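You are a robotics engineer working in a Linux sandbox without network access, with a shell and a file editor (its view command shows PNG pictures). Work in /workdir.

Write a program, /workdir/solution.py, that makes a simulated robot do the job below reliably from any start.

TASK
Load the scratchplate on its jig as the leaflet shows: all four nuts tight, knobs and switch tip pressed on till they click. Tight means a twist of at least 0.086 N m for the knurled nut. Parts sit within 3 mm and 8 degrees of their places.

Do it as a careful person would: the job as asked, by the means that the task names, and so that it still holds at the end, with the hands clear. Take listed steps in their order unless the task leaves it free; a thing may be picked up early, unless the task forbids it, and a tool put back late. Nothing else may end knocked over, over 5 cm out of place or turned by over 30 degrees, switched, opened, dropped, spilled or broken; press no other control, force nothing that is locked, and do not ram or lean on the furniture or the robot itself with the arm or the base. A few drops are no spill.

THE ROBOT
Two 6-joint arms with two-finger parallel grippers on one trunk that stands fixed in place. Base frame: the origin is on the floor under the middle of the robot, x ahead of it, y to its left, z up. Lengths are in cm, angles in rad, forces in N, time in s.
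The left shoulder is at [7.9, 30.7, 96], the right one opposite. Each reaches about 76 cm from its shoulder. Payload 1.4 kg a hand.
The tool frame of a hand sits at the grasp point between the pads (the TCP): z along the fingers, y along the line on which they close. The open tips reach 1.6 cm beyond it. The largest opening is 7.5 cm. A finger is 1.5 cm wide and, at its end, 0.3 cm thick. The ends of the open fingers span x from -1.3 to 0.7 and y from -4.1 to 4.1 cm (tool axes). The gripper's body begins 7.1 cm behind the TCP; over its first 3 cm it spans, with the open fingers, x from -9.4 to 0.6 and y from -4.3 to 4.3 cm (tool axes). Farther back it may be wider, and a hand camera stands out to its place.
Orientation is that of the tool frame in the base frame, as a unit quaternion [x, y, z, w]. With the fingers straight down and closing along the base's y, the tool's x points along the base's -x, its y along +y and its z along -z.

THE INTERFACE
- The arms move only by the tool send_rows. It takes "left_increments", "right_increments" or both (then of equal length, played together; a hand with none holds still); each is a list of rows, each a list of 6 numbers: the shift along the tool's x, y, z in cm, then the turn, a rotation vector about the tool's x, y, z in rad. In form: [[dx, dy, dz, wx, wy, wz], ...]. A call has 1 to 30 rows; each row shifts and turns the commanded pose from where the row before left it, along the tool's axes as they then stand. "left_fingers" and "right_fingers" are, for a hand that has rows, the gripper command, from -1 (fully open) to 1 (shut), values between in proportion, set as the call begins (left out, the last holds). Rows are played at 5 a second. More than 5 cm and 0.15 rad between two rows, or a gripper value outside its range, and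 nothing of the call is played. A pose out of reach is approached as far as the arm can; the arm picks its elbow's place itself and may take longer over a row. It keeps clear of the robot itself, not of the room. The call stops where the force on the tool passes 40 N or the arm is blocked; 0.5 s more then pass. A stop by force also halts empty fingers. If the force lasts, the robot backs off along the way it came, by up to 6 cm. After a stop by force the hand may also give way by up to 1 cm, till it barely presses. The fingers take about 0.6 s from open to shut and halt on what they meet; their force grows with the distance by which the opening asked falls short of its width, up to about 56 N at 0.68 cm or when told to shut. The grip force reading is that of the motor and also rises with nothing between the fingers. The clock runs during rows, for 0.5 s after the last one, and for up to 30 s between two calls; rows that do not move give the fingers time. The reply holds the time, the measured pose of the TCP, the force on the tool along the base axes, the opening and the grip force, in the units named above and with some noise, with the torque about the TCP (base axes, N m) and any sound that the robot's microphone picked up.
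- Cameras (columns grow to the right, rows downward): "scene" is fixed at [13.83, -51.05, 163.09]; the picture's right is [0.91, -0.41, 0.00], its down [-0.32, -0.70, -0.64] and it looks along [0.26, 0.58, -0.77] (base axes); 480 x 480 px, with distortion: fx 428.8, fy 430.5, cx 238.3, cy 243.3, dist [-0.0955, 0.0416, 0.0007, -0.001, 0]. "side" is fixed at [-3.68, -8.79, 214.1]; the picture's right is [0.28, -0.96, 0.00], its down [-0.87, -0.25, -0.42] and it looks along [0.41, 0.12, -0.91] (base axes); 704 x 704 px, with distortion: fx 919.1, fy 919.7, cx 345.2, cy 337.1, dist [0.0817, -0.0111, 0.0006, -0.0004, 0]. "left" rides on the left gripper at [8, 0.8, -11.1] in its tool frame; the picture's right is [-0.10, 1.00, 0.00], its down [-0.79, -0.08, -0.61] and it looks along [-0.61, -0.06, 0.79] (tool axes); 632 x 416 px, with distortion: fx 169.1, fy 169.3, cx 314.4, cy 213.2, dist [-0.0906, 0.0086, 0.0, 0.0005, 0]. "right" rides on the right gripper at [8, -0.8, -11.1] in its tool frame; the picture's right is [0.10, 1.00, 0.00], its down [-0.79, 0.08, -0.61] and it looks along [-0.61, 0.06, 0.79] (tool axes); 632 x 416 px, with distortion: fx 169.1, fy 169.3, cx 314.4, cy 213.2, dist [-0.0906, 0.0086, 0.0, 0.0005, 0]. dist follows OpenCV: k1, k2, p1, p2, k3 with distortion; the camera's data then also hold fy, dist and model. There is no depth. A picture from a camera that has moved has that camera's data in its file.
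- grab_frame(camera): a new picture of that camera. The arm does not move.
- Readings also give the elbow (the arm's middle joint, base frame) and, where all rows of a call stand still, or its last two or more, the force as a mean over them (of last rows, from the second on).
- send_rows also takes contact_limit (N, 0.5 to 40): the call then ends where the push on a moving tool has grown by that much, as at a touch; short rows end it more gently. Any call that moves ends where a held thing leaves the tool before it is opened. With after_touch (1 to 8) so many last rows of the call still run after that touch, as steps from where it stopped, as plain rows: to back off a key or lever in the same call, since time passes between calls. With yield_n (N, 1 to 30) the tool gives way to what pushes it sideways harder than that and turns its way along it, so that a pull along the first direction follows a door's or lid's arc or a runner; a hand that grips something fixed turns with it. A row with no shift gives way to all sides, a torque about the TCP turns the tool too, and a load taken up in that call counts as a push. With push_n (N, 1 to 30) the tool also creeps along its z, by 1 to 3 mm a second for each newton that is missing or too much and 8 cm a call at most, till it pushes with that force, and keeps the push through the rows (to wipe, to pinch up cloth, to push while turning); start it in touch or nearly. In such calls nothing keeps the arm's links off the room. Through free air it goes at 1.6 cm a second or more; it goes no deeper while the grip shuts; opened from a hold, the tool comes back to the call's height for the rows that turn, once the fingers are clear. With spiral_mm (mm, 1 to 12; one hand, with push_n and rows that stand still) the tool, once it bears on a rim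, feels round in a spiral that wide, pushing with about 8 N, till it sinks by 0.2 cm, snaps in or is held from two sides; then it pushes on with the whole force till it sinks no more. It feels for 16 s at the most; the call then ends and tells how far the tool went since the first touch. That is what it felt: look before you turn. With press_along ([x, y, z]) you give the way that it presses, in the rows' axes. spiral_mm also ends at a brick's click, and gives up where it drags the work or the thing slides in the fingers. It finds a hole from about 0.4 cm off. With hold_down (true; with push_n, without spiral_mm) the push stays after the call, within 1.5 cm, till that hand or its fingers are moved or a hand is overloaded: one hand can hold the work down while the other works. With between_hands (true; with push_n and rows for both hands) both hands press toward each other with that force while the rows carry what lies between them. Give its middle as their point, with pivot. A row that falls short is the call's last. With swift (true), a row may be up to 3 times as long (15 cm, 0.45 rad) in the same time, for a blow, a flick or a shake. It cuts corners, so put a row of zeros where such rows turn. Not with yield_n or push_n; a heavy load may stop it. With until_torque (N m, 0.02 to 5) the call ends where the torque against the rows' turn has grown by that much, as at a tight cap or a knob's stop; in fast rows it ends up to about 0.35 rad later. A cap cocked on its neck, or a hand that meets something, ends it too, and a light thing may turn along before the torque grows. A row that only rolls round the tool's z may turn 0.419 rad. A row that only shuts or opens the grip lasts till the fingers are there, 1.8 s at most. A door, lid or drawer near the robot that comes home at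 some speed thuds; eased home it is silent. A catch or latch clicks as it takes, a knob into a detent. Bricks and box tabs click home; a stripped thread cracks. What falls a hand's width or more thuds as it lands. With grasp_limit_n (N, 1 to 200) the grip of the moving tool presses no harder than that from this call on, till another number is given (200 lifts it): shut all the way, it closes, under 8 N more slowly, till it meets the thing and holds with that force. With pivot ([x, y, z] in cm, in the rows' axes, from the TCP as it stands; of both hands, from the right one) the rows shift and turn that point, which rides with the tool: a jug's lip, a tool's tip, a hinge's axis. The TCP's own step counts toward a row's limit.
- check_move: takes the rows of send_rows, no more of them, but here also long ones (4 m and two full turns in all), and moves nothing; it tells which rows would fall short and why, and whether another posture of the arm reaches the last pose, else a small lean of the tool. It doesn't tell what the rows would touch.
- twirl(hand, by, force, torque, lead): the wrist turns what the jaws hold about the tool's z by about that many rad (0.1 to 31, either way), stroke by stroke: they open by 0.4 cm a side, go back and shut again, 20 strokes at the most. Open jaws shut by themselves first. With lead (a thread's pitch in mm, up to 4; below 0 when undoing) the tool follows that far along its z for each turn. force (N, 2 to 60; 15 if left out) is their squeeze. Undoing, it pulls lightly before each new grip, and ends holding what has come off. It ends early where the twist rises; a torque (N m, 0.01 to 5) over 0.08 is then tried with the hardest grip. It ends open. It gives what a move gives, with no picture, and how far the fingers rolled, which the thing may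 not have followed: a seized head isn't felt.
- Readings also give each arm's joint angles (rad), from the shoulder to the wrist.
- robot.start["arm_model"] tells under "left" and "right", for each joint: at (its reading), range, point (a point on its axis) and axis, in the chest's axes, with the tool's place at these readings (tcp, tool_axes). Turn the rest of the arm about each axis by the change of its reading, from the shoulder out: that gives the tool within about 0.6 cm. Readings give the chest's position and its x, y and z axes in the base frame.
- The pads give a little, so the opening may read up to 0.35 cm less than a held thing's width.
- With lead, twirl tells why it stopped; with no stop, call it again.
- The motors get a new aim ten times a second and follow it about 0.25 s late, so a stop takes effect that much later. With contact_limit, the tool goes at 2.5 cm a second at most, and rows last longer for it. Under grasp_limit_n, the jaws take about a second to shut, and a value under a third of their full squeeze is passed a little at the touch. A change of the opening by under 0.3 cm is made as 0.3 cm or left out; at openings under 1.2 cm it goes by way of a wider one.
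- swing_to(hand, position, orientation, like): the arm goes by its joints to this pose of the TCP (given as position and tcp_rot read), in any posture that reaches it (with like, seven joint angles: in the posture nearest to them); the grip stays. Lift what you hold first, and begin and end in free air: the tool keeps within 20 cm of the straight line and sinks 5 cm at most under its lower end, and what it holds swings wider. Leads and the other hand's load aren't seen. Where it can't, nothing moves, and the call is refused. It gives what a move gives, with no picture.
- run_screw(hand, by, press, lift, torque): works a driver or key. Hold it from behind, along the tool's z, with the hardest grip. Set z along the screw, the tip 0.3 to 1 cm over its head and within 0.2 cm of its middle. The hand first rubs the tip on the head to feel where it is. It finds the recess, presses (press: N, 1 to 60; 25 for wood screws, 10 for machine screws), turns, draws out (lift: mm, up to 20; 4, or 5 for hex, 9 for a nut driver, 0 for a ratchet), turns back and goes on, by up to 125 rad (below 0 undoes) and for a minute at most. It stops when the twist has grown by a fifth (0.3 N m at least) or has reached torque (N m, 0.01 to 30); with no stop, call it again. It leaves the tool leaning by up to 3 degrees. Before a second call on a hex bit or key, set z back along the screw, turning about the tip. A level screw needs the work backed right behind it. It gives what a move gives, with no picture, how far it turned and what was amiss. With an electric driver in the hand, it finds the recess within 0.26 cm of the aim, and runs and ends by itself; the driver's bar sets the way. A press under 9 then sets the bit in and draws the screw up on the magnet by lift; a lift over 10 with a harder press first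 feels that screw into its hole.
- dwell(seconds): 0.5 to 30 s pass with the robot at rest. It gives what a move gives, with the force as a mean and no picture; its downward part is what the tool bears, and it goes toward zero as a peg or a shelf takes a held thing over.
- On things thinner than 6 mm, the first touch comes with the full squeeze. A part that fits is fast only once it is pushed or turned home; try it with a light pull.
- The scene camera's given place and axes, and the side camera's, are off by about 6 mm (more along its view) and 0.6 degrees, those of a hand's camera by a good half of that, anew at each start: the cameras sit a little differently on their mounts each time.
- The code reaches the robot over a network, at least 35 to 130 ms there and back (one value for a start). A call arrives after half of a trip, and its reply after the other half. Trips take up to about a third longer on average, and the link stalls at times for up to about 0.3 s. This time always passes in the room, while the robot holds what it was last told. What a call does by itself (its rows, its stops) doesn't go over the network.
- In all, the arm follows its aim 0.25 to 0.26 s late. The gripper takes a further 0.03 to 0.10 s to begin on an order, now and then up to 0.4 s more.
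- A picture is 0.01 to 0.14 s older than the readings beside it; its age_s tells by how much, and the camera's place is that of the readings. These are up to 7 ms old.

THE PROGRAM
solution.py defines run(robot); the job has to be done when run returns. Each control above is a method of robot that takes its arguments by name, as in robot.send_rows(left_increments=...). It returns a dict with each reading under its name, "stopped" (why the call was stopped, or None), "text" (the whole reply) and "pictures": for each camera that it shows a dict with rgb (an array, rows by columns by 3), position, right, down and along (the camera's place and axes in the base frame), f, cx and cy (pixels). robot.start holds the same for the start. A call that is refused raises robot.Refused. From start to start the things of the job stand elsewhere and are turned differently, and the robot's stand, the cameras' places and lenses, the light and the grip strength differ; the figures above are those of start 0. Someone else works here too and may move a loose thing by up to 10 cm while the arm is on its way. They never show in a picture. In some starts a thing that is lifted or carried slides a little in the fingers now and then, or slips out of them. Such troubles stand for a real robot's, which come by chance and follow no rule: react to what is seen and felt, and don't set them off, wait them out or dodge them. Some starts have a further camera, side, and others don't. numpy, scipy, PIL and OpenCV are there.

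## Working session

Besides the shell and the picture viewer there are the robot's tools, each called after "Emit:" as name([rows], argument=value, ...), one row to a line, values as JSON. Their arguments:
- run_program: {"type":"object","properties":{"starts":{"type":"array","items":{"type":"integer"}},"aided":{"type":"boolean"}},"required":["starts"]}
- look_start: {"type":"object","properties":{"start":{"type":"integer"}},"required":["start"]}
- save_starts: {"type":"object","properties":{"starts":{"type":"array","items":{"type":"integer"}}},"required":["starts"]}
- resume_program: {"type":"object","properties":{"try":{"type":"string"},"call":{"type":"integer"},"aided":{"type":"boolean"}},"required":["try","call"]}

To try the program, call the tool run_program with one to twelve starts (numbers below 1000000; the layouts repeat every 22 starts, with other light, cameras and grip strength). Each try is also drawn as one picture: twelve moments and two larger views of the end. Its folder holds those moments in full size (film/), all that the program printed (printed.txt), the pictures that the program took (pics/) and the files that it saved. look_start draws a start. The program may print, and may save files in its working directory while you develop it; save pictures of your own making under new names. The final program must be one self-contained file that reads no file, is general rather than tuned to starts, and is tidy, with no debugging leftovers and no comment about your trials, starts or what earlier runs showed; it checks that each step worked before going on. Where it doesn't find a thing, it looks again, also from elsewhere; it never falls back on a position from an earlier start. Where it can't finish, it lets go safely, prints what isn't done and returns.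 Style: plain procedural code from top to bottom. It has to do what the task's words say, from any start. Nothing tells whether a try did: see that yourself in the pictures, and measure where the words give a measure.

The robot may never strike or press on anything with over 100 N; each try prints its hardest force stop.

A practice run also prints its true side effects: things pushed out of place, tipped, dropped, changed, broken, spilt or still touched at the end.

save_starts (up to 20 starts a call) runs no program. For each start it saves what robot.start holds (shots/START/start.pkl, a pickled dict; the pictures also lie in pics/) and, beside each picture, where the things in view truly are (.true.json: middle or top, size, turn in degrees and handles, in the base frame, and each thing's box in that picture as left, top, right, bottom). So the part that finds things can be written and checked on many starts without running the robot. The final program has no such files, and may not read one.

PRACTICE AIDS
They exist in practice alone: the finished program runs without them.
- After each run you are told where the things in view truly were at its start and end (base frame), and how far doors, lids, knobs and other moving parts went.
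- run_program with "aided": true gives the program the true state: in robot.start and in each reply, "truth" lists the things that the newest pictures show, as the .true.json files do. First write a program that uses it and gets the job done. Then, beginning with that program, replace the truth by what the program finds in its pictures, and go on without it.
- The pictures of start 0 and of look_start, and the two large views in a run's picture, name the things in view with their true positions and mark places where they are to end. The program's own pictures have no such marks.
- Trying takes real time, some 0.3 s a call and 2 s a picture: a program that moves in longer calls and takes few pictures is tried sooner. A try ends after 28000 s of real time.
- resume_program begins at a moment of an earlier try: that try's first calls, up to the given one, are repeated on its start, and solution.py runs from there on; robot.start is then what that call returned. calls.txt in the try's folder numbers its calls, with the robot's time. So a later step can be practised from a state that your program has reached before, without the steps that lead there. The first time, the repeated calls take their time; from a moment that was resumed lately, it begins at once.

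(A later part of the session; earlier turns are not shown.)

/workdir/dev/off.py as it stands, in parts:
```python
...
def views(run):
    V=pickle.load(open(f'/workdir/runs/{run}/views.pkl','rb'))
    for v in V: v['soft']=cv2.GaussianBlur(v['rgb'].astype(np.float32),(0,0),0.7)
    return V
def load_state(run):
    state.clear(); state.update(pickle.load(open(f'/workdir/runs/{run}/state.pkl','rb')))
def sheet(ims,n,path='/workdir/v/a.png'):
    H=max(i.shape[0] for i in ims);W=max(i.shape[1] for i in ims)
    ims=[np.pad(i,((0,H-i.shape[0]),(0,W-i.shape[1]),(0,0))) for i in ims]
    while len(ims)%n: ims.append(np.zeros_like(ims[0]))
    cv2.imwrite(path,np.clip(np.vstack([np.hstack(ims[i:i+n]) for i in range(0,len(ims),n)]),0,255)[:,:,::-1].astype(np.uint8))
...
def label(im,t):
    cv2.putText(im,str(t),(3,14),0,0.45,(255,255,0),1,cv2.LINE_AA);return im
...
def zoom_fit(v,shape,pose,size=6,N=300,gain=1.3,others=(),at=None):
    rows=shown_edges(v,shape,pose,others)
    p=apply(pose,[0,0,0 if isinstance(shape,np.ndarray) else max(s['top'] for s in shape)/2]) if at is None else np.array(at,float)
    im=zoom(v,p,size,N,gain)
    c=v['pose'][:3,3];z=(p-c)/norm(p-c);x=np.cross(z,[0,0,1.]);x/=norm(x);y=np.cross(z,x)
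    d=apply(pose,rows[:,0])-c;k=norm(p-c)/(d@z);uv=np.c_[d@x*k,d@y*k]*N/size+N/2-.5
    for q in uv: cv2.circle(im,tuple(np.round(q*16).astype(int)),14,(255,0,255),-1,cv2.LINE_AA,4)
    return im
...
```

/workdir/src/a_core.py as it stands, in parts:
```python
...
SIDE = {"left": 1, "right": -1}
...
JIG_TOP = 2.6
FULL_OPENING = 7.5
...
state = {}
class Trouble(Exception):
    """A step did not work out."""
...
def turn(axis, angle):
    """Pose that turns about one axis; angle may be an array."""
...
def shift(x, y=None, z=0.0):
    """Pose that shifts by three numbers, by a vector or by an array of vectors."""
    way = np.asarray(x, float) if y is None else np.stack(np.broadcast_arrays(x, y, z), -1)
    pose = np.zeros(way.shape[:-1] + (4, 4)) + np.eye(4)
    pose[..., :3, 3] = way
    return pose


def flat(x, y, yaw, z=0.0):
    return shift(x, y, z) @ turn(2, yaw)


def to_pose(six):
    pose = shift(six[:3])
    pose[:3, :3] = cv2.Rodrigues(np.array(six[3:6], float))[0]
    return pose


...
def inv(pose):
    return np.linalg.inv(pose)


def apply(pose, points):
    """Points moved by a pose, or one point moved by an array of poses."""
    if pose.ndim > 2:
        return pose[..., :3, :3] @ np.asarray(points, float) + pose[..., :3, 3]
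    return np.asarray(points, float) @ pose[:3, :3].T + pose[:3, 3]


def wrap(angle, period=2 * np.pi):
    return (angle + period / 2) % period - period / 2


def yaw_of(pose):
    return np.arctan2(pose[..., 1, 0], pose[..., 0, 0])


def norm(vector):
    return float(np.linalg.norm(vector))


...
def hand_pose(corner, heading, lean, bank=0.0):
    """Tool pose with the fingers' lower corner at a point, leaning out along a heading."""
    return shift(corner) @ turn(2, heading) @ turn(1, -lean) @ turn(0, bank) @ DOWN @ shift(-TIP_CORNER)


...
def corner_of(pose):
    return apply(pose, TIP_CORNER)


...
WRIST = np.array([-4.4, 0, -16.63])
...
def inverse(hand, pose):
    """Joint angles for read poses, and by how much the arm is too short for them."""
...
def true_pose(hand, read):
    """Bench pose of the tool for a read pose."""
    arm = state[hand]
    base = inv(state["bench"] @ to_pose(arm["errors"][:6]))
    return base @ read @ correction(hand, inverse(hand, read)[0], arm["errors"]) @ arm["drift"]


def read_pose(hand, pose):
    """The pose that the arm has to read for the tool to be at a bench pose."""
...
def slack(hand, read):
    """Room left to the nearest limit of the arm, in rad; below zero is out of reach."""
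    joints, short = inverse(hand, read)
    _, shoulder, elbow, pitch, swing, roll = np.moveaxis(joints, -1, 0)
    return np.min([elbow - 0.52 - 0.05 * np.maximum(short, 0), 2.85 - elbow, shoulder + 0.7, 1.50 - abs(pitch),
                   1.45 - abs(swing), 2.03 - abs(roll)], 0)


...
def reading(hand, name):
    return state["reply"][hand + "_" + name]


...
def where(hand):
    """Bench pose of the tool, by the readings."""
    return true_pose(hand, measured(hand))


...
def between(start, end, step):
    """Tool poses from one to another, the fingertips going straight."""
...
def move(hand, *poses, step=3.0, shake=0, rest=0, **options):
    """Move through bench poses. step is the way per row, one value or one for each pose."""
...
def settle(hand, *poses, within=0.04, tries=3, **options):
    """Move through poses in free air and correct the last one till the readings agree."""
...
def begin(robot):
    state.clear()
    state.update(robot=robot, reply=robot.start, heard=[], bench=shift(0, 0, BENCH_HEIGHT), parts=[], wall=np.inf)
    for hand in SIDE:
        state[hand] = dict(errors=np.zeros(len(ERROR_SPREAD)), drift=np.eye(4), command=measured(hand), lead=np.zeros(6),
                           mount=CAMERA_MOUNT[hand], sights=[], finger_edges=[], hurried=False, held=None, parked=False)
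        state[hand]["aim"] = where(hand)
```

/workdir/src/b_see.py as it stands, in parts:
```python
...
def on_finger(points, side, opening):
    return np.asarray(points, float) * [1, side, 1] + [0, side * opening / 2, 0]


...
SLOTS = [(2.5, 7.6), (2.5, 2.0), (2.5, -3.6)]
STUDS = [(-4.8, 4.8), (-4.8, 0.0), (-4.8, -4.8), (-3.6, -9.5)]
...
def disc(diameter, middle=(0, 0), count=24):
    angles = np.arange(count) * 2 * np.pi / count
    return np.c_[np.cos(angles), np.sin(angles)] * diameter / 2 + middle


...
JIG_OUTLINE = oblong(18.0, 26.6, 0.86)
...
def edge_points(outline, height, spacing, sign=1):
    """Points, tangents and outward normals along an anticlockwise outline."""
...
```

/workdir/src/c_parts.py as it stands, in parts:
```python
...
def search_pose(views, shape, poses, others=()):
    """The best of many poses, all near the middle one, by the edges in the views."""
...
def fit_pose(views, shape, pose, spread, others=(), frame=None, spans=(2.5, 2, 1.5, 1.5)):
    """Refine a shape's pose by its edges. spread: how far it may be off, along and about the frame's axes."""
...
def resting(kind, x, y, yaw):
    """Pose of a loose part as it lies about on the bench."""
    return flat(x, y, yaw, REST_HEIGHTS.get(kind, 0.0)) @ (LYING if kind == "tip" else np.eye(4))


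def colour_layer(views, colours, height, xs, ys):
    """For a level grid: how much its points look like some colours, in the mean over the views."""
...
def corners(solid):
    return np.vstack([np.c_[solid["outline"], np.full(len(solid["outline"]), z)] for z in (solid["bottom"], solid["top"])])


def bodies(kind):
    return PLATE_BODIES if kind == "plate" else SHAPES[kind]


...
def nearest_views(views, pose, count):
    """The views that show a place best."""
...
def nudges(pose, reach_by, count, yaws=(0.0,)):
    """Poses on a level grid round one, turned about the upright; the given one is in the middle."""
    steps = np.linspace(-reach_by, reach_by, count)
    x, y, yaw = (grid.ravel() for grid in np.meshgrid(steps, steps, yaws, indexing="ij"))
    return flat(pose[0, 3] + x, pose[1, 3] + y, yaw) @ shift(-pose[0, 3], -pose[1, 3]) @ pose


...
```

View /workdir/v/a.png

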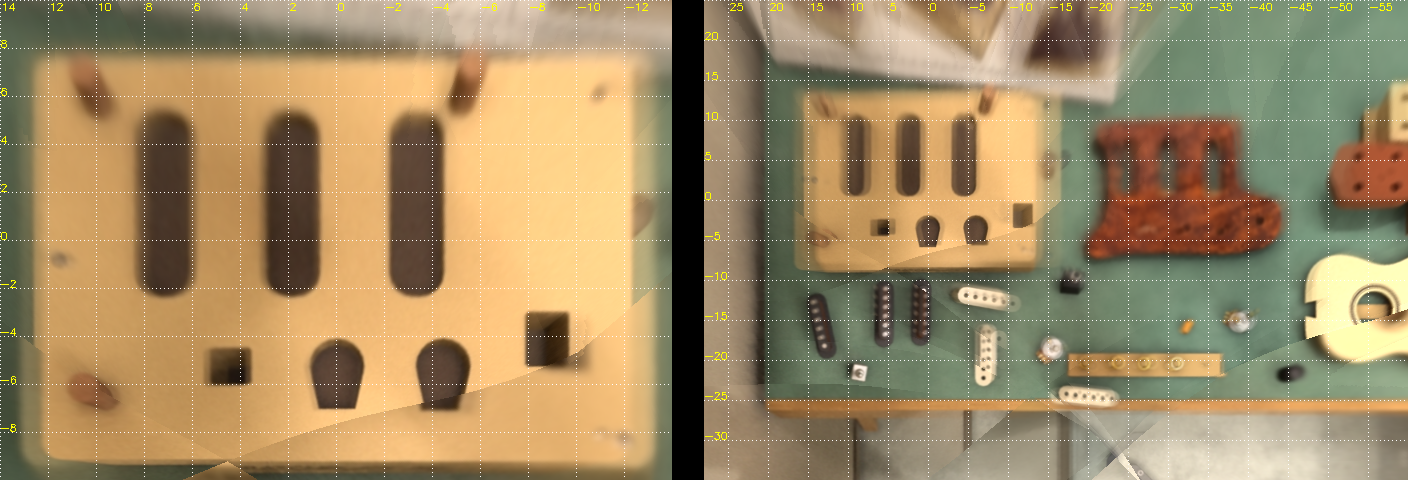

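```bash
cd /workdir && cat > dev/t3.py <<'E'
exec(open('/workdir/dev/off.py').read())
V=[v for r in ('008_start26','008_start28','008_start31') for v in views(r) if v['fixed']]
ims=[]
for g in ((6.6,10.4),(6.6,-5.2),(-6.3,10.6)):
    near=nearest_views(V,shift(*g,2.6),10);best=[]
    for D in (0.9,1.0,1.1,1.2):
        for H in (0.8,1.0,1.2,1.4,1.5,1.6,1.7,1.8,2.0):
            sh=[rod(D,0,H)]
            P,e=search_pose(near,sh,nudges(shift(*g,2.6),1.0,21))
            P,s=fit_pose(near,sh,P,np.array([.3,.3,0,0,0,0]))
            best.append((round(s,3),D,H,P[:2,3].round(2).tolist()))
    best.sort();print(best[-4:])
    s,D,H,p=best[-1]
    ims+=[zoom_fit(v,[rod(D,0,H)],shift(*p,2.6),4,250,1.1) for v in near[:10:2]]
sheet(ims,5)
E
python3 dev/t3.py
```

```text
[(0.602, 1.2, 1.2, [6.77, 10.39]), (0.7, 1.2, 0.8, [6.86, 10.43]), (0.703, 1.1, 1.0, [6.75, 10.39]), (0.818, 1.2, 1.0, [6.8, 10.4])]
[(0.614, 1.2, 1.2, [6.98, -5.6]), (0.642, 1.2, 0.8, [7.12, -5.64]), (0.734, 1.1, 1.0, [6.99, -5.61]), (0.81, 1.2, 1.0, [7.04, -5.61])]
[(0.47, 1.2, 1.5, [-6.22, 10.4]), (0.528, 1.2, 0.8, [-6.2, 10.41]), (0.554, 1.2, 1.2, [-6.23, 10.39]), (0.764, 1.2, 1.0, [-6.22, 10.4])]
```

View /workdir/v/a.png

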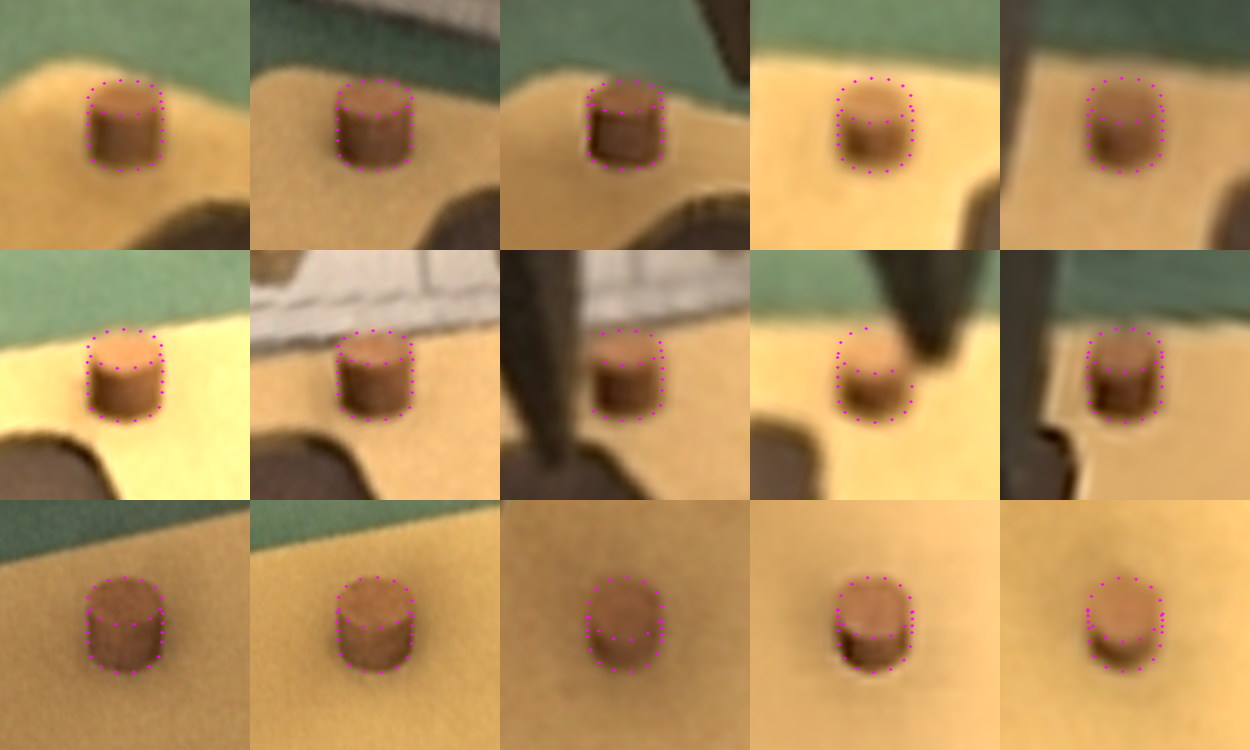

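```bash
cd /workdir && cat > src/d_plan.py <<'E'


# ---------------------------------------------------------------- the room

POSTS = [(6.8, 10.4), (7.0, -5.6), (-6.2, 10.4)]
POST_TOP = 3.6
MAP_CELL = 0.1
MAP_X, MAP_Y = np.arange(-45, 30, MAP_CELL), np.arange(-70, 40, MAP_CELL)
MARGINS = (0.1, 0.25, 0.5, 1.2)
BEAM = np.array([[-6, -39, 84], [16, 39, 89]])


def cells(points):
    return (np.clip((points[..., 0] - MAP_X[0]) / MAP_CELL + 0.5, 0, len(MAP_X) - 1).astype(int),
            np.clip((points[..., 1] - MAP_Y[0]) / MAP_CELL + 0.5, 0, len(MAP_Y) - 1).astype(int))


def round_kernel(radius):
    return cv2.getStructuringElement(cv2.MORPH_ELLIPSE, (2 * int(round(radius / MAP_CELL)) + 1,) * 2)


def paint(parts):
    """A map of the heights of the jig and of some parts."""
    blocks = [(JIG_TOP, JIG_OUTLINE)] + [(POST_TOP, disc(1.2, post)) for post in POSTS]
    for part in parts:
        for solid in bodies(part["kind"]):
            points = apply(part["pose"], corners(solid))
            blocks.append((points[:, 2].max(), points[:, :2]))
    heights = np.zeros((len(MAP_X), len(MAP_Y)), np.float32)
    for height, outline in sorted(blocks, key=lambda block: block[0]):
        spots = np.round((outline - [MAP_X[0], MAP_Y[0]])[:, ::-1] / MAP_CELL * 16).astype(np.int32)
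        cv2.fillConvexPoly(heights, cv2.convexHull(spots), float(height), shift=4)
    return heights


def map_room(views):
    """Find the bare bench top, the wall at its side, and what else stands on it."""
    layers = [colour_layer([view], "green", 0.0, MAP_X[::4], MAP_Y[::4]) for view in views]
    green = cv2.resize(np.sort(layers, 0)[-2], (len(MAP_Y), len(MAP_X))) > 0.45
    near = (MAP_X > -22) & (MAP_X < 5)
    state["wall"] = MAP_Y[green[near].mean(0) > 0.4].max(initial=14.0) + 0.3
    front = MAP_X[green[:, (MAP_Y > -40) & (MAP_Y < 14)].mean(1) > 0.5].min(initial=-10.0)
    known = cv2.dilate((paint(state["parts"]) > 0).astype(np.uint8), round_kernel(1.5)) > 0
    other = ~green & ~known & (MAP_X > front + 1)[:, None] & (MAP_Y < state["wall"])
    other = cv2.morphologyEx(other.astype(np.uint8), cv2.MORPH_OPEN, round_kernel(1.5))
    state["ground"] = np.minimum(2.5 * MAP_CELL * cv2.distanceTransform(other, cv2.DIST_L2, 3) + other, 14)
    state["ground"][MAP_X < front + 0.3] = 0.3
    state["ground"][:, MAP_Y > state["wall"]] = 99
    loose = [part for part in state["parts"] if part["kind"] not in ("plate", "strip")]
    state["bare"] = green | (cv2.dilate(paint(loose) - paint([]), round_kernel(1.0)) > 0) & (state["ground"] == 0)


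def height_maps(but=None):
    """Heights of everything but one part, widened by each of the margins."""
    heights = np.maximum(state["ground"], paint([part for part in state["parts"] if part is not but]))
    return [cv2.dilate(heights, round_kernel(margin)) for margin in MARGINS]


def finger_probes(levels, spacing):
    rows = []
    for z in levels:
        back, thick = (np.interp(-z, (-1.6, 1.16, 4.84, 7), values)
                       for values in ((-0.5, -2.9, -6.3, -7.5), (0.28, 0.76, 2.3, 2.6)))
        rows += [(0.63, 0, z), (0.63, thick / 2, z), (back, 0, z)]
        rows += [(0.63 + share * (back - 0.63), thick + share * (0.28 - thick), z)
                 for share in np.linspace(0, 1, int((0.63 - back) / spacing) + 2)]
    return np.array(rows)


TIP_PROBES = finger_probes((1.6, 1.3, 1.0, 0.6, 0.2, -0.3, -0.8, -1.4), 0.3)
ROOT_PROBES = finger_probes(np.arange(-2.0, -7.0, -0.8), 0.9)
BODY_PROBES = np.array([(x, y, z) for x in np.linspace(0.7, -9.4, 6) for y in np.linspace(-4.6, 4.6, 6) for z in (-7, -10.2)]
                       + [(x, y, z) for x in (3, 5, 6.5, 8, 9.7) for y in (-2, 0, 2) for z in (-9.3, -11, -13)])


def clearance(poses, opening, maps, extra=np.zeros((0, 3))):
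    """How many of the margins the hand, and extra points in its frame, keep at each pose."""
    def clear(points, layers, gap):
        spots = np.einsum("kij,nj->kni", poses[:, :3, :3], points) + poses[:, None, :3, 3]
        index = cells(spots)
        return sum((spots[..., 2] > layer[index] + gap).all(1).astype(int) for layer in layers)

    tips, roots = (np.vstack([on_finger(probes, side, opening) for side in (1, -1)]) for probes in (TIP_PROBES, ROOT_PROBES))
    return (clear(np.vstack([tips, extra]), maps[:3], 0.02) * clear(roots, maps[2:3], 0.2)
            * clear(BODY_PROBES, maps[3:], 0.5))


def arm_room(hand, poses):
    """The arm's slack at bench poses; negative also where it would meet the wall or the robot."""
    reads = read_pose(hand, poses)
    azimuth, _, _, _, _, _ = np.moveaxis(joints := inverse(hand, reads)[0], -1, 0)
    link = shift(apply(reads, WRIST)) @ turn(2, azimuth) @ turn(1, joints[:, 1:4].sum(1) - np.pi)
    balls = [(apply(link, point), radius) for point, radius in (((0, 0, 0), 3.8), ((4.5, 0, 0), 4.0), ((0, 0, 7.4), 4.5))]
    balls += [(apply(reads, (8, 0, -11.1)), 2.6)] + [(apply(reads, (x, y, -8.5)), 2.0) for x in (0, -8.5) for y in (-4, 4)]
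    room, bench = slack(hand, reads), inv(state["bench"] @ to_pose(state[hand]["errors"][:6]))
    for middle, radius in balls:
        to_beam = np.linalg.norm(middle - np.clip(middle, *BEAM), axis=1) - radius - 1.0
        to_wall = state["wall"] - apply(bench, middle)[:, 1] - radius
        room = np.minimum(room, 0.15 * np.minimum(to_beam, to_wall + 0.5))
    return room


def raised(pose, by):
    return shift(0, 0, by) @ pose


def merit(hand, poses, opening, maps):
    """How good tool poses are to come down to; minus infinity where they are not possible."""
    scores = np.full(len(poses), -np.inf)
    room = arm_room(hand, poses)
    good = np.flatnonzero(room > 0.08)
    if len(good):
        room = np.minimum(room[good], arm_room(hand, raised(poses[good], 6)) + 0.05)
        margins = clearance(poses[good], opening, maps) * (room > 0.08)
        scores[good] = np.array([-np.inf, -2.0, -0.7, 0.0])[margins] + 5 * (np.minimum(room, 0.4) - 0.4)
    return scores


# ------------------------------------------------------------------ travel

PARKING = {"left": (28, 30, 95), "right": (28, -38, 95)}


def outward(hand, point):
    """The heading from an arm's shoulder to a bench point."""
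    way = np.asarray(point)[:2] - apply(inv(state["bench"]), [6, 30 * SIDE[hand], 96])[:2]
    return np.arctan2(way[1], way[0])


def easiest(hand, corner, heading=None):
    """The pose at a place that the arm takes most easily."""
    leans = np.arange(-0.5, 0.9, 0.1)
    poses = hand_pose(corner, outward(hand, corner) if heading is None else heading, leans)
    return poses[np.argmax(np.minimum(arm_room(hand, poses), 0.45) - 0.1 * abs(leans - 0.15))]


def held_probes(hand):
    part = state[hand]["held"]
    if part is None:
        return np.zeros((0, 3))
    return apply(part["grip"], np.vstack([edge_points(solid["outline"], solid["bottom"], 0.5)[:, 0]
                                          for solid in bodies(part["kind"])]))


def travel(hand, goal, opening=None, settled=True):
    """Go straight up, across at a safe height and straight down to a pose."""
    arm = state[hand]
    start, maps, extra = arm["aim"], height_maps(arm["held"]), held_probes(hand)
    a, b = corner_of(start), corner_of(goal)
    width = max(reading(hand, "gripper_width"), opening or 0)
    floor = min(0.03, arm_room(hand, np.array([start, goal])).min() - 0.03)
    for height in max(a[2], b[2]) + np.array([0, 1.5, 3, 4.5, 6, 8, 11]):
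        up, over = raised(start, height - a[2]), raised(goal, height - b[2])
        detours = [[easiest(hand, (*(a + share * (b - a))[:2], height))] for share in (0.5, 0.0, 1.0)]
        for via in [[]] + detours + [detours[1] + detours[2]]:
            stops = [up] + via + [over]
            path = np.array(sum((between(p, q, 0.7) for p, q in zip(stops, stops[1:])), []))
            if arm_room(hand, path).min() > floor and clearance(raised(path, -0.7), width, maps, extra).min() == 3:
                poses = ([up, up] if height > a[2] + 0.1 else []) + via + [over] + ([over, goal] if height > b[2] + 0.1 else [])
                arm["parked"] = False
                if not (settle(hand, *poses, within=0.1, opening=opening) if settled else move(hand, *poses, opening=opening)):
                    raise Trouble("the arm was stopped on its way")
                return
    raise Trouble("there is no free way")


def park(hand):
    """Put an arm up and out of the other one's way."""
    if not state[hand]["parked"]:
        goal = true_pose(hand, hand_pose(PARKING[hand], 0, 0))
        here = state[hand]["aim"]
        lifted = raised(here, max(0, 12 - corner_of(here)[2]))
        move(hand, lifted, easiest(hand, (corner_of(lifted) + corner_of(goal)) / 2), goal, step=4)
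        state[hand]["parked"] = True


# ------------------------------------------------------------------- grips

PAD = np.array([(0.62, 0, 1.6), (-0.49, 0, 1.57), (-1.3, 0, 0.64), (-1.3, 0, -1.16), (0.64, 0, -1.16)])
ALONG, ACROSS, ANY_WAY = (0, np.pi), (-np.pi / 2, np.pi / 2), np.arange(24) * np.pi / 12

# Where each kind may be held: place along it, lowest point of the fingers, height of the contact,
# width, headings, and how much worse it is than the best grip.
GRIPS = {
    "pickup": [(x, 0.65, 1.55, 1.39, ALONG, 0.5 * abs(x)) for x in (0, -1.3, 1.3)],
    "cap": [(x, 0.6, 1.3, 1.84, ALONG, 0.5 * abs(x)) for x in (0, -1.3, 1.3)],
    "switch": [(0, 1.75, 2.25, 1.76, ALONG, 0), (0, 1.75, 2.25, 1.53, ACROSS, 0), (0, 2.62, 3.0, 0.87, ANY_WAY, 1.2)],
    "jack": [(0, 1.4, 1.9, 1.85, ALONG, 0), (0, 1.4, 1.9, 2.35, ACROSS, 0), (0, 2.28, 2.7, 0.91, ANY_WAY, 1.2)],
    "pot": [(0, 0.5, 1.0, 2.38, np.add.outer(ALONG, (-0.4, -0.2, 0, 0.2, 0.4)).ravel(), 0), (0, 1.42, 1.9, 0.86, ANY_WAY, 0.5)],
    "nut": [(0, 0.02, 0.25, 1.52, ANY_WAY, 0)],
    "knob": [(0, 0.3, 0.8, 1.9, ANY_WAY, 0)],
    "tip": [(0, 0.5, 0.9, 0.72, ANY_WAY, 0)],
}


def pad_pose(lean, floor, contact):
    """Tool pose, heading along x, whose pads end at a floor and have their middle on the z axis at the contact."""
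    pose = hand_pose((0, 0, 0), 0, lean)
    outline = apply(pose, PAD)
    pose, outline = raised(pose, floor - outline[:, 2].min()), outline + [0, 0, floor - outline[:, 2].min()]
    crossings = [p[0] + (q[0] - p[0]) * (contact - p[2]) / (q[2] - p[2])
                 for p, q in zip(outline, np.roll(outline, -1, 0)) if (p[2] - contact) * (q[2] - contact) < 0]
    lowest = outline[outline[:, 2] < floor + (contact - floor) / 3, 0].mean()
    return shift(-(0.7 * np.mean(crossings) + 0.3 * lowest), 0, 0) @ pose


def grips(kind):
    """All ways to hold a kind: tool poses in its frame, widths and merits."""
    rows = [(flat(x, 0, heading) @ pad_pose(lean, floor, contact), width, -worse - 0.8 * abs(lean - 0.15))
            for x, floor, contact, width, headings, worse in GRIPS[kind]
            for lean in np.arange(-0.6, 0.95, 0.1) for heading in headings]
    if kind == "tip":
        rows += [(inv(LYING) @ flat(0.15, 0, heading) @ pad_pose(lean, -0.3, 0.0), 0.72, -0.5)
                 for lean in np.arange(-0.7, 0.8, 0.05) for heading in ALONG]
    return [np.array(column) for column in zip(*rows)]


def merits(hand, pose, ways, gap, maps):
    """The merit of each way to hold a part that stands at a pose."""
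    poses, widths, _ = ways
    scores = np.zeros(len(poses))
    for width in np.unique(widths):
        scores[widths == width] = merit(hand, pose @ poses[widths == width], width + 2 * gap, maps)
    return scores


def pick_merits(hand, pose, ways, maps):
    """The merit of each way to pick a part up, and the gap to leave beside it."""
    wide, narrow = merits(hand, pose, ways, 0.55, maps), merits(hand, pose, ways, 0.3, maps) - 0.8
    return np.maximum(wide, narrow), np.where(wide >= narrow, 0.55, 0.3)


def twins(kind, pose):
    """The poses in which a kind looks the same."""
    return pose @ turn(2, np.arange(0, 2 * np.pi - 0.01, PERIODS.get(kind, np.pi) if kind != "tip" and PERIODS.get(kind, 1) else np.pi / 12))


def best_move(hand, kind, source, targets, ways, maps):
    """The best way to take a part from a pose to one of several; its merit is minus infinity if there is none."""
    scores, gaps = pick_merits(hand, source, ways, maps)
    usable = np.flatnonzero(np.isfinite(scores))
    best = dict(merit=-np.inf)
    for target in targets if len(usable) else ():
        total = (scores + ways[2])[usable] + merits(hand, target, [column[usable] for column in ways], 0.3, maps)
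        if total.max() > best["merit"]:
            k = usable[np.argmax(total)]
            best = dict(merit=total.max(), hand=hand, grip=ways[0][k], width=ways[1][k], gap=gaps[k], target=target)
    return best


def free_spots(kind, maps, near):
    """Bare places on the bench where a kind can be set down, spread out and the nearest first."""
    size = max(np.linalg.norm(corners(solid)[:, :2], axis=1).max() for solid in bodies(kind))
    room = cv2.distanceTransform((state["bare"] & (maps[0] == 0)).astype(np.uint8), cv2.DIST_L2, 3) * MAP_CELL
    spots = np.stack(np.meshgrid(MAP_X[::5], MAP_Y[::5], indexing="ij"), -1)[room[::5, ::5] > size + 0.4]
    costs = np.linalg.norm(spots - near, axis=1) - 5 * np.minimum(room[cells(spots)] - size, 2.0)
    chosen = []
    for spot in spots[np.argsort(costs)]:
        if all(norm(spot - other) > 4 for other in chosen) and len(chosen) < 7:
            chosen.append(spot)
    return chosen


def plan_move(part, target):
    """The next move that brings a part to a target: straight there, or to a place where it can be taken anew."""
    kind, maps = part["kind"], height_maps(part)
    ways, targets = grips(kind), twins(kind, target)
    plan = dict(best_move("left", kind, part["pose"], targets, ways, maps), final=True)
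    for spot in free_spots(kind, maps, (-14, -6)) if plan["merit"] < -3.0 else ():
        for yaw in np.arange(0, PERIODS.get(kind, np.pi) + 0.01, np.pi / 6):
            stop = resting(kind, *spot, yaw)
            onward = best_move("left", kind, stop, targets, ways, maps)["merit"]
            for hand in SIDE if onward > plan["merit"] + 1.0 else ():
                first = best_move(hand, kind, part["pose"], twins(kind, stop) if kind != "tip" else [stop], ways, maps)
                total = min(first["merit"], onward) + 0.3 * max(first["merit"], onward) - 1.0 - 0.3 * (hand == "right")
                if total > plan["merit"]:
                    plan = dict(first, merit=total, final=False)
        if plan["merit"] > -3.0:
            break
    if not np.isfinite(plan["merit"]):
        raise Trouble("no way was found to take the " + kind)
    return plan
E
python3 - <<'E'
s=open('/workdir/src/a_core.py').read()
s=s.replace("parts=[], wall=np.inf)","parts=[], wall=np.inf,\n                 ground=0.0)")
open('/workdir/src/a_core.py','w').write(s)
E
cat > dev/t4.py <<'E'
exec(open('/workdir/dev/off.py').read())
import time
K={**pickle.load(open('dev/known0.pkl','rb')),**pickle.load(open('dev/known1.pkl','rb'))}
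ims=[]
for run in list(K)[int(sys.argv[1])::2]:
    V=[v for v in views(run) if v['hand']=='left'];load_state(run);state['parts']=K[run]
    for h in SIDE: state[h].setdefault('drift',np.eye(4));state[h]['held']=None
    t=time.time();map_room(V);line='%s J(%.0f,%.0f) wall %.1f'%(run[9:],*state['bench'][:2,3],state['wall'])
    m=height_maps()[0];ims.append(np.dstack([np.clip(m*40,0,255),np.clip(m*15,0,255)+80*state['bare'],np.clip(m*5,0,255)])[::-2,::-2])
    n={}
    for p in K[run]:
        k=p['kind'];i=n[k]=n.get(k,-1)+1
        if k in('plate','strip'): continue
        T={'pickup':lambda:flat(*SLOTS[i],0,2.3),'cap':lambda:flat(*SLOTS[i],0,2.42),'switch':lambda:flat(*STUDS[0],0,1.07),'pot':lambda:flat(*STUDS[1+i],0,2.3),
           'jack':lambda:flat(*STUDS[3],0,1.42),'nut':lambda:flat(*STUDS[i],0,4.4),'knob':lambda:flat(*STUDS[1+i],0,4.7),'tip':lambda:flat(*STUDS[0],0,5.0)}[k]()
        try:
            q=plan_move(p,T);line+=' %s%s%.1f'%(k[:3],'' if q['final'] else '>'+q['hand'][0],q['merit'])
        except Trouble: line+=' %sNONE(%.0f,%.0f)'%(k,*p['pose'][:2,3])
    print(line,'%.0fs'%(time.time()-t))
if sys.argv[1]=='0': sheet(ims,3)
E
(python3 dev/t4.py 0 & python3 dev/t4.py 1; wait)
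```

```text
26 J(65,23) wall 20.8 cap-0.4 cap-0.4 cap-0.5 pic-0.4 pic-0.8 pic-0.4 jac-0.4 pot-0.9 pot-0.2 kno-0.4 knobNONE(3,-15) nut-0.2 nut-0.2 nut-0.2 nut-0.3 swi-0.2 tip-1.4 4s
31 J(65,27) wall 20.8 cap-0.4 cap-0.4 capNONE(-7,15) pic-0.4 pic-0.4 pic-0.9 jac-0.6 pot-0.2 pot>l-2.0 kno-0.2 kno-0.7 nut-0.2 nut-0.2 nut-0.2 nut-0.3 swi-0.9 tip>l-2.7 6s
36 J(55,23) wall 20.9 cap-0.1 cap-0.1 cap-0.1 pic-0.1 pickupNONE(-15,16) pic-1.0 jac-0.3 pot-0.5 pot-0.0 kno-0.3 kno-0.4 nut-0.0 nut-0.0 nut-0.0 nut-0.0 swi-0.2 tip-1.3 3s
27 J(60,23) wall 20.9 cap-0.3 cap-0.3 cap-0.3 pic-0.3 pic-1.6 pic-0.4 jac-0.4 pot-2.9 pot-1.0 kno-0.1 kno-0.9 nut-0.0 nut-0.1 nut-0.1 nut-0.2 swi-0.0 tip>r-2.3 5s
32 J(54,29) wall 20.9 cap-0.2 capNONE(-13,17) cap-0.1 pic-0.1 pic-0.1 pic-0.1 jac-0.0 pot-0.0 pot-1.3 kno-0.0 kno-0.0 nut-0.0 nut-0.0 nut-0.0 nut-0.0 swi-0.0 tip>r-2.1 4s
43 J(59,23) wall 20.8 cap-0.3 cap-0.3 cap-0.4 pic-0.3 pic-0.3 pickupNONE(-11,16) jac-0.1 pot>l-1.6 pot>l-1.5 kno-0.0 kno-0.1 nut-0.0 nut-0.0 nut-0.1 nut-0.2 swi-0.3 tip-0.5 8s
23 J(65,23) wall 20.8 cap-0.4 cap-0.4 cap-0.5 pic-0.4 pic-0.4 pickupNONE(-1,18) jac-0.4 pot>l-2.3 pot-1.1 kno-0.3 kno-0.3 nut-0.3 nut-0.3 nut-0.3 nut-0.4 swi-0.4 tipNONE(-11,-38) 7s
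28 J(65,23) wall 20.9 cap-0.4 cap-0.4 capNONE(6,-15) pic-0.4 pic-0.4 pic-0.4 jac-0.5 pot-0.3 pot-0.5 kno-0.4 kno-0.5 nut-0.2 nut-0.2 nut-0.2 nut-0.3 swi-0.2 tipNONE(-4,-17) 6s
33 J(65,23) wall 20.9 cap-0.5 cap-1.2 cap-0.5 pic-0.7 pic-0.5 pic-0.5 jac-0.4 pot>r-2.6 pot-0.3 kno-0.3 kno-0.4 nut-0.3 nut-0.3 nut-0.3 nut-0.4 swi-0.3 tip>r-3.0 6s
24 J(64,23) wall 20.9 cap-0.4 cap-0.4 cap-0.5 pickupNONE(-13,13) pic-0.4 pickupNONE(-22,15) jac-0.5 pot-2.2 pot>l-1.6 kno-1.4 kno-0.3 nut-0.3 nut-0.3 nut-0.3 nut-0.4 swi-0.3 tip-1.6 4s
30 J(50,28) wall 20.8 cap-0.8 cap-0.0 cap-0.0 pic-0.4 pickupNONE(-21,15) pic-0.0 jac-0.0 pot-0.0 pot-1.1 kno-0.1 kno-0.7 nut-0.0 nut-0.0 nut-0.0 nut-0.0 swi-0.0 tip>l-2.1 4s
35 J(64,22) wall 20.8 cap-0.5 cap-0.4 cap>l-2.9 pic-0.4 pic-0.4 pic-0.4 jac>r-1.9 pot-2.3 pot-0.8 kno-0.4 knobNONE(-25,-33) nut-0.2 nut-0.2 nut-0.2 nut-0.3 swi-0.2 tip>r-4.0 8s
```

View /workdir/v/a.png

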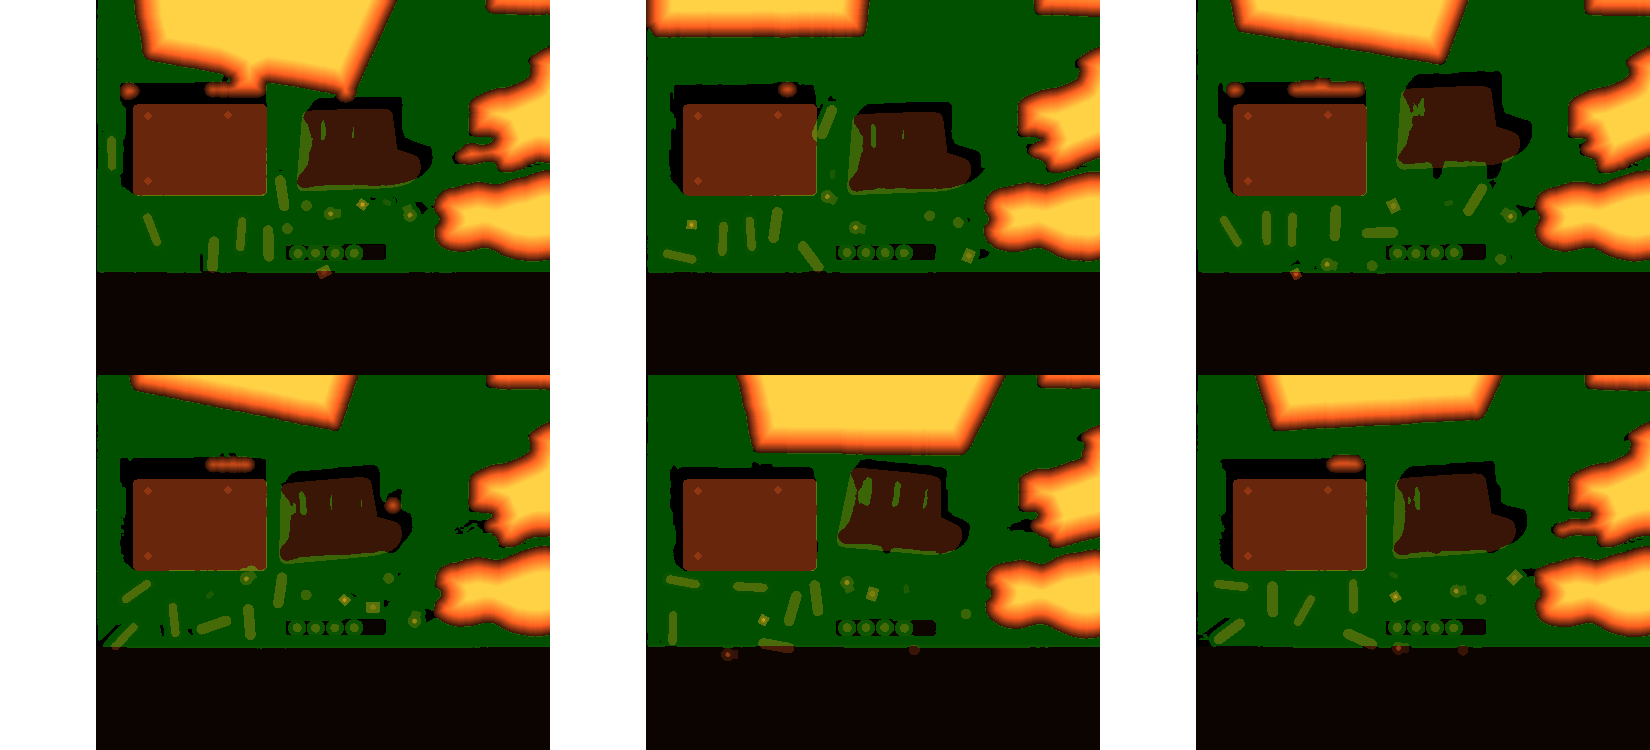

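```bash
cd /workdir && cat > dev/t3.py <<'E'
exec(open('/workdir/dev/off.py').read())
K={**pickle.load(open('dev/known0.pkl','rb')),**pickle.load(open('dev/known1.pkl','rb'))}
C=[(26,3,-15),(31,-7,15),(36,-15,16),(32,-13,17),(43,-11,16),(23,-1,18),(23,-11,-38),(28,6,-15),(28,-4,-17),(24,-13,13),(24,-22,15),(30,-21,15),(35,-25,-33),(24,-10,-9),(27,-10,-9)]
ims=[]
for s,x,y in C:
    r='008_start%d'%s;V=views(r);p=min(K[r],key=lambda p:norm(p['pose'][:2,3]-[x,y]))
    v=nearest_views([v for v in V if v['hand']=='left'],p['pose'],1)[0]
    ims.append(label(zoom_fit(v,SHAPES[p['kind']],p['pose'],12,290,1.3),'%d %s %.1f %.1f y%.0f'%(s,p['kind'],*p['pose'][:2,3],np.degrees(wrap(yaw_of(p['pose']@(inv(LYING) if p['kind']=='tip' else np.eye(4))),np.pi)))))
sheet(ims,5)
E
python3 dev/t3.py
```

```text
(no output)
```

View /workdir/v/a.png

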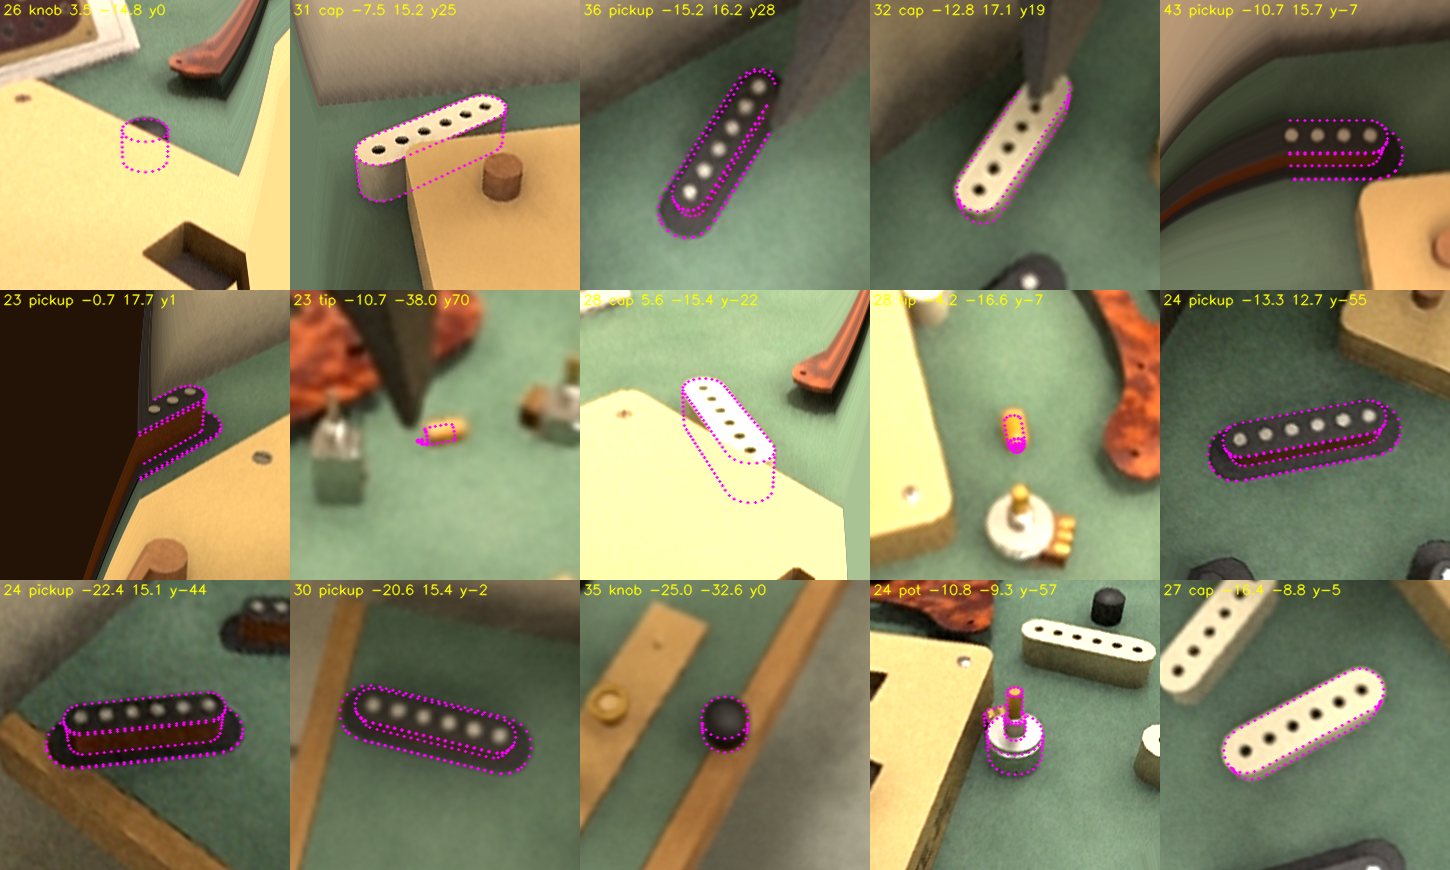

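```bash
cd /workdir && python3 - <<'E'
s=open('src/d_plan.py').read()
s=s.replace('''for x in (0, -1.3, 1.3)],
    "cap"''','''for x in (0, -1.2, 1.2, -2.2, 2.2)]
    + [(0, 0.65, 1.55, 6.6, ACROSS, 1.5)],
    "cap"''').replace('''for x in (0, -1.3, 1.3)],''','''for x in (0, -1.2, 1.2, -2.2, 2.2)]
    + [(0, 0.6, 1.3, 6.98, ACROSS, 2.0)],''')
s=s.replace("pose @ poses[widths == width], width + 2 * gap, maps)","pose @ poses[widths == width], min(width + 2 * gap, FULL_OPENING), maps)")
s=s.replace("np.arange(-0.6, 0.95, 0.1) for heading in headings]","np.arange(-0.6, 1.05, 0.1) for heading in headings]")
a=s.index('    known = cv2.dilate((paint');b=s.index('    state["ground"][MAP_X < front')
s=s[:a]+'''    known = cv2.dilate(paint(state["parts"]), round_kernel(1.5)) + cv2.dilate(paint([]), round_kernel(4.0)) > 0
    other = (~green & ~known & (MAP_X > front + 1.5)[:, None] & (MAP_Y < state["wall"] - 1.5)).astype(np.uint8)
    thin, bulky = (cv2.morphologyEx(other, cv2.MORPH_OPEN, round_kernel(radius)) for radius in (0.4, 1.5))
    plates = paint([part for part in state["parts"] if part["kind"] == "plate"]) > paint([])
    state["ground"] = np.minimum(2.5 * MAP_CELL * cv2.distanceTransform(bulky, cv2.DIST_L2, 3)
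                                 + np.float32(REST_HEIGHTS["plate"] - 0.05) * (thin | plates), 14)
'''+s[b:]
open('src/d_plan.py','w').write(s)
E
cat > dev/t4.py <<'E'
exec(open('/workdir/dev/off.py').read())
import time
K={**pickle.load(open('dev/known0.pkl','rb')),**pickle.load(open('dev/known1.pkl','rb'))}
ims=[]
for run in list(K)[int(sys.argv[1])::2]:
    V=[v for v in views(run) if v['hand']=='left'];load_state(run);state['parts']=K[run]
    for h in SIDE: state[h].setdefault('drift',np.eye(4));state[h]['held']=None
    t=time.time();map_room(V);line='%s J(%.0f,%.0f)'%(run[9:],*state['bench'][:2,3])
    m=height_maps()[0];ims.append(np.dstack([np.clip(m*40,0,255),np.clip(m*15,0,255)+80*state['bare'],np.clip(m*5,0,255)])[::-2,::-2][:290,80:])
    for k in 'pickup cap switch pot jack plate nut tip knob'.split():
      for i,p in enumerate([p for p in K[run] if p['kind']==k]):
        T={'pickup':lambda:flat(*SLOTS[i],0,2.3),'cap':lambda:flat(*SLOTS[i],0,2.42),'switch':lambda:flat(*STUDS[0],0,1.07),'pot':lambda:flat(*STUDS[1+i],0,2.3),'plate':lambda:shift(0,0,3.6),
           'jack':lambda:flat(*STUDS[3],0,1.42),'nut':lambda:flat(*STUDS[i],0,4.4),'knob':lambda:flat(*STUDS[1+i],0,4.7),'tip':lambda:flat(*STUDS[0],0,5.0)}[k]()
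        if k!='plate':
          try:
            q=plan_move(p,T)
            if q['merit']<-1.5 or not q['final']: line+=' %s%s%.1f'%(k[:3],'' if q['final'] else '>'+q['hand'][0],q['merit'])
          except Trouble: line+=' %sNONE(%.0f,%.0f)'%(k,*p['pose'][:2,3])
        p['pose']=T
    print(line,'%.0fs'%(time.time()-t))
if sys.argv[1]=='0': sheet(ims,3)
E
(python3 dev/t4.py 0 & python3 dev/t4.py 1; wait)
```

```text
26 J(65,23) tip-2.1 knobNONE(3,-15) 4s
31 J(65,27) capNONE(-7,15) pot>l-2.0 tipNONE(-13,-29) 9s
36 J(55,23) pic-3.2 5s
27 J(60,23) pic-1.6 pot-2.9 tip>r-3.7 6s
32 J(54,29) capNONE(-13,17) tip>l-3.5 9s
43 J(59,23) pic>l-3.8 pot>l-1.5 pot>l-1.5 tip-1.8 10s
23 J(65,23) pickupNONE(-1,18) pot>r-1.9 tipNONE(-11,-38) 9s
28 J(65,23) capNONE(6,-15) tipNONE(-4,-17) 9s
33 J(65,23) cap-1.8 pot>r-2.4 tip>r-3.7 8s
24 J(64,23) pic>l-3.0 pic>l-3.0 pot-2.2 pot>l-1.6 tip-2.3 6s
30 J(50,28) pic-2.9 cap-1.5 tip>l-3.3 6s
35 J(64,22) cap>l-2.4 pot-2.3 jac-2.9 tip>r-3.5 knobNONE(-25,-33) 8s
```

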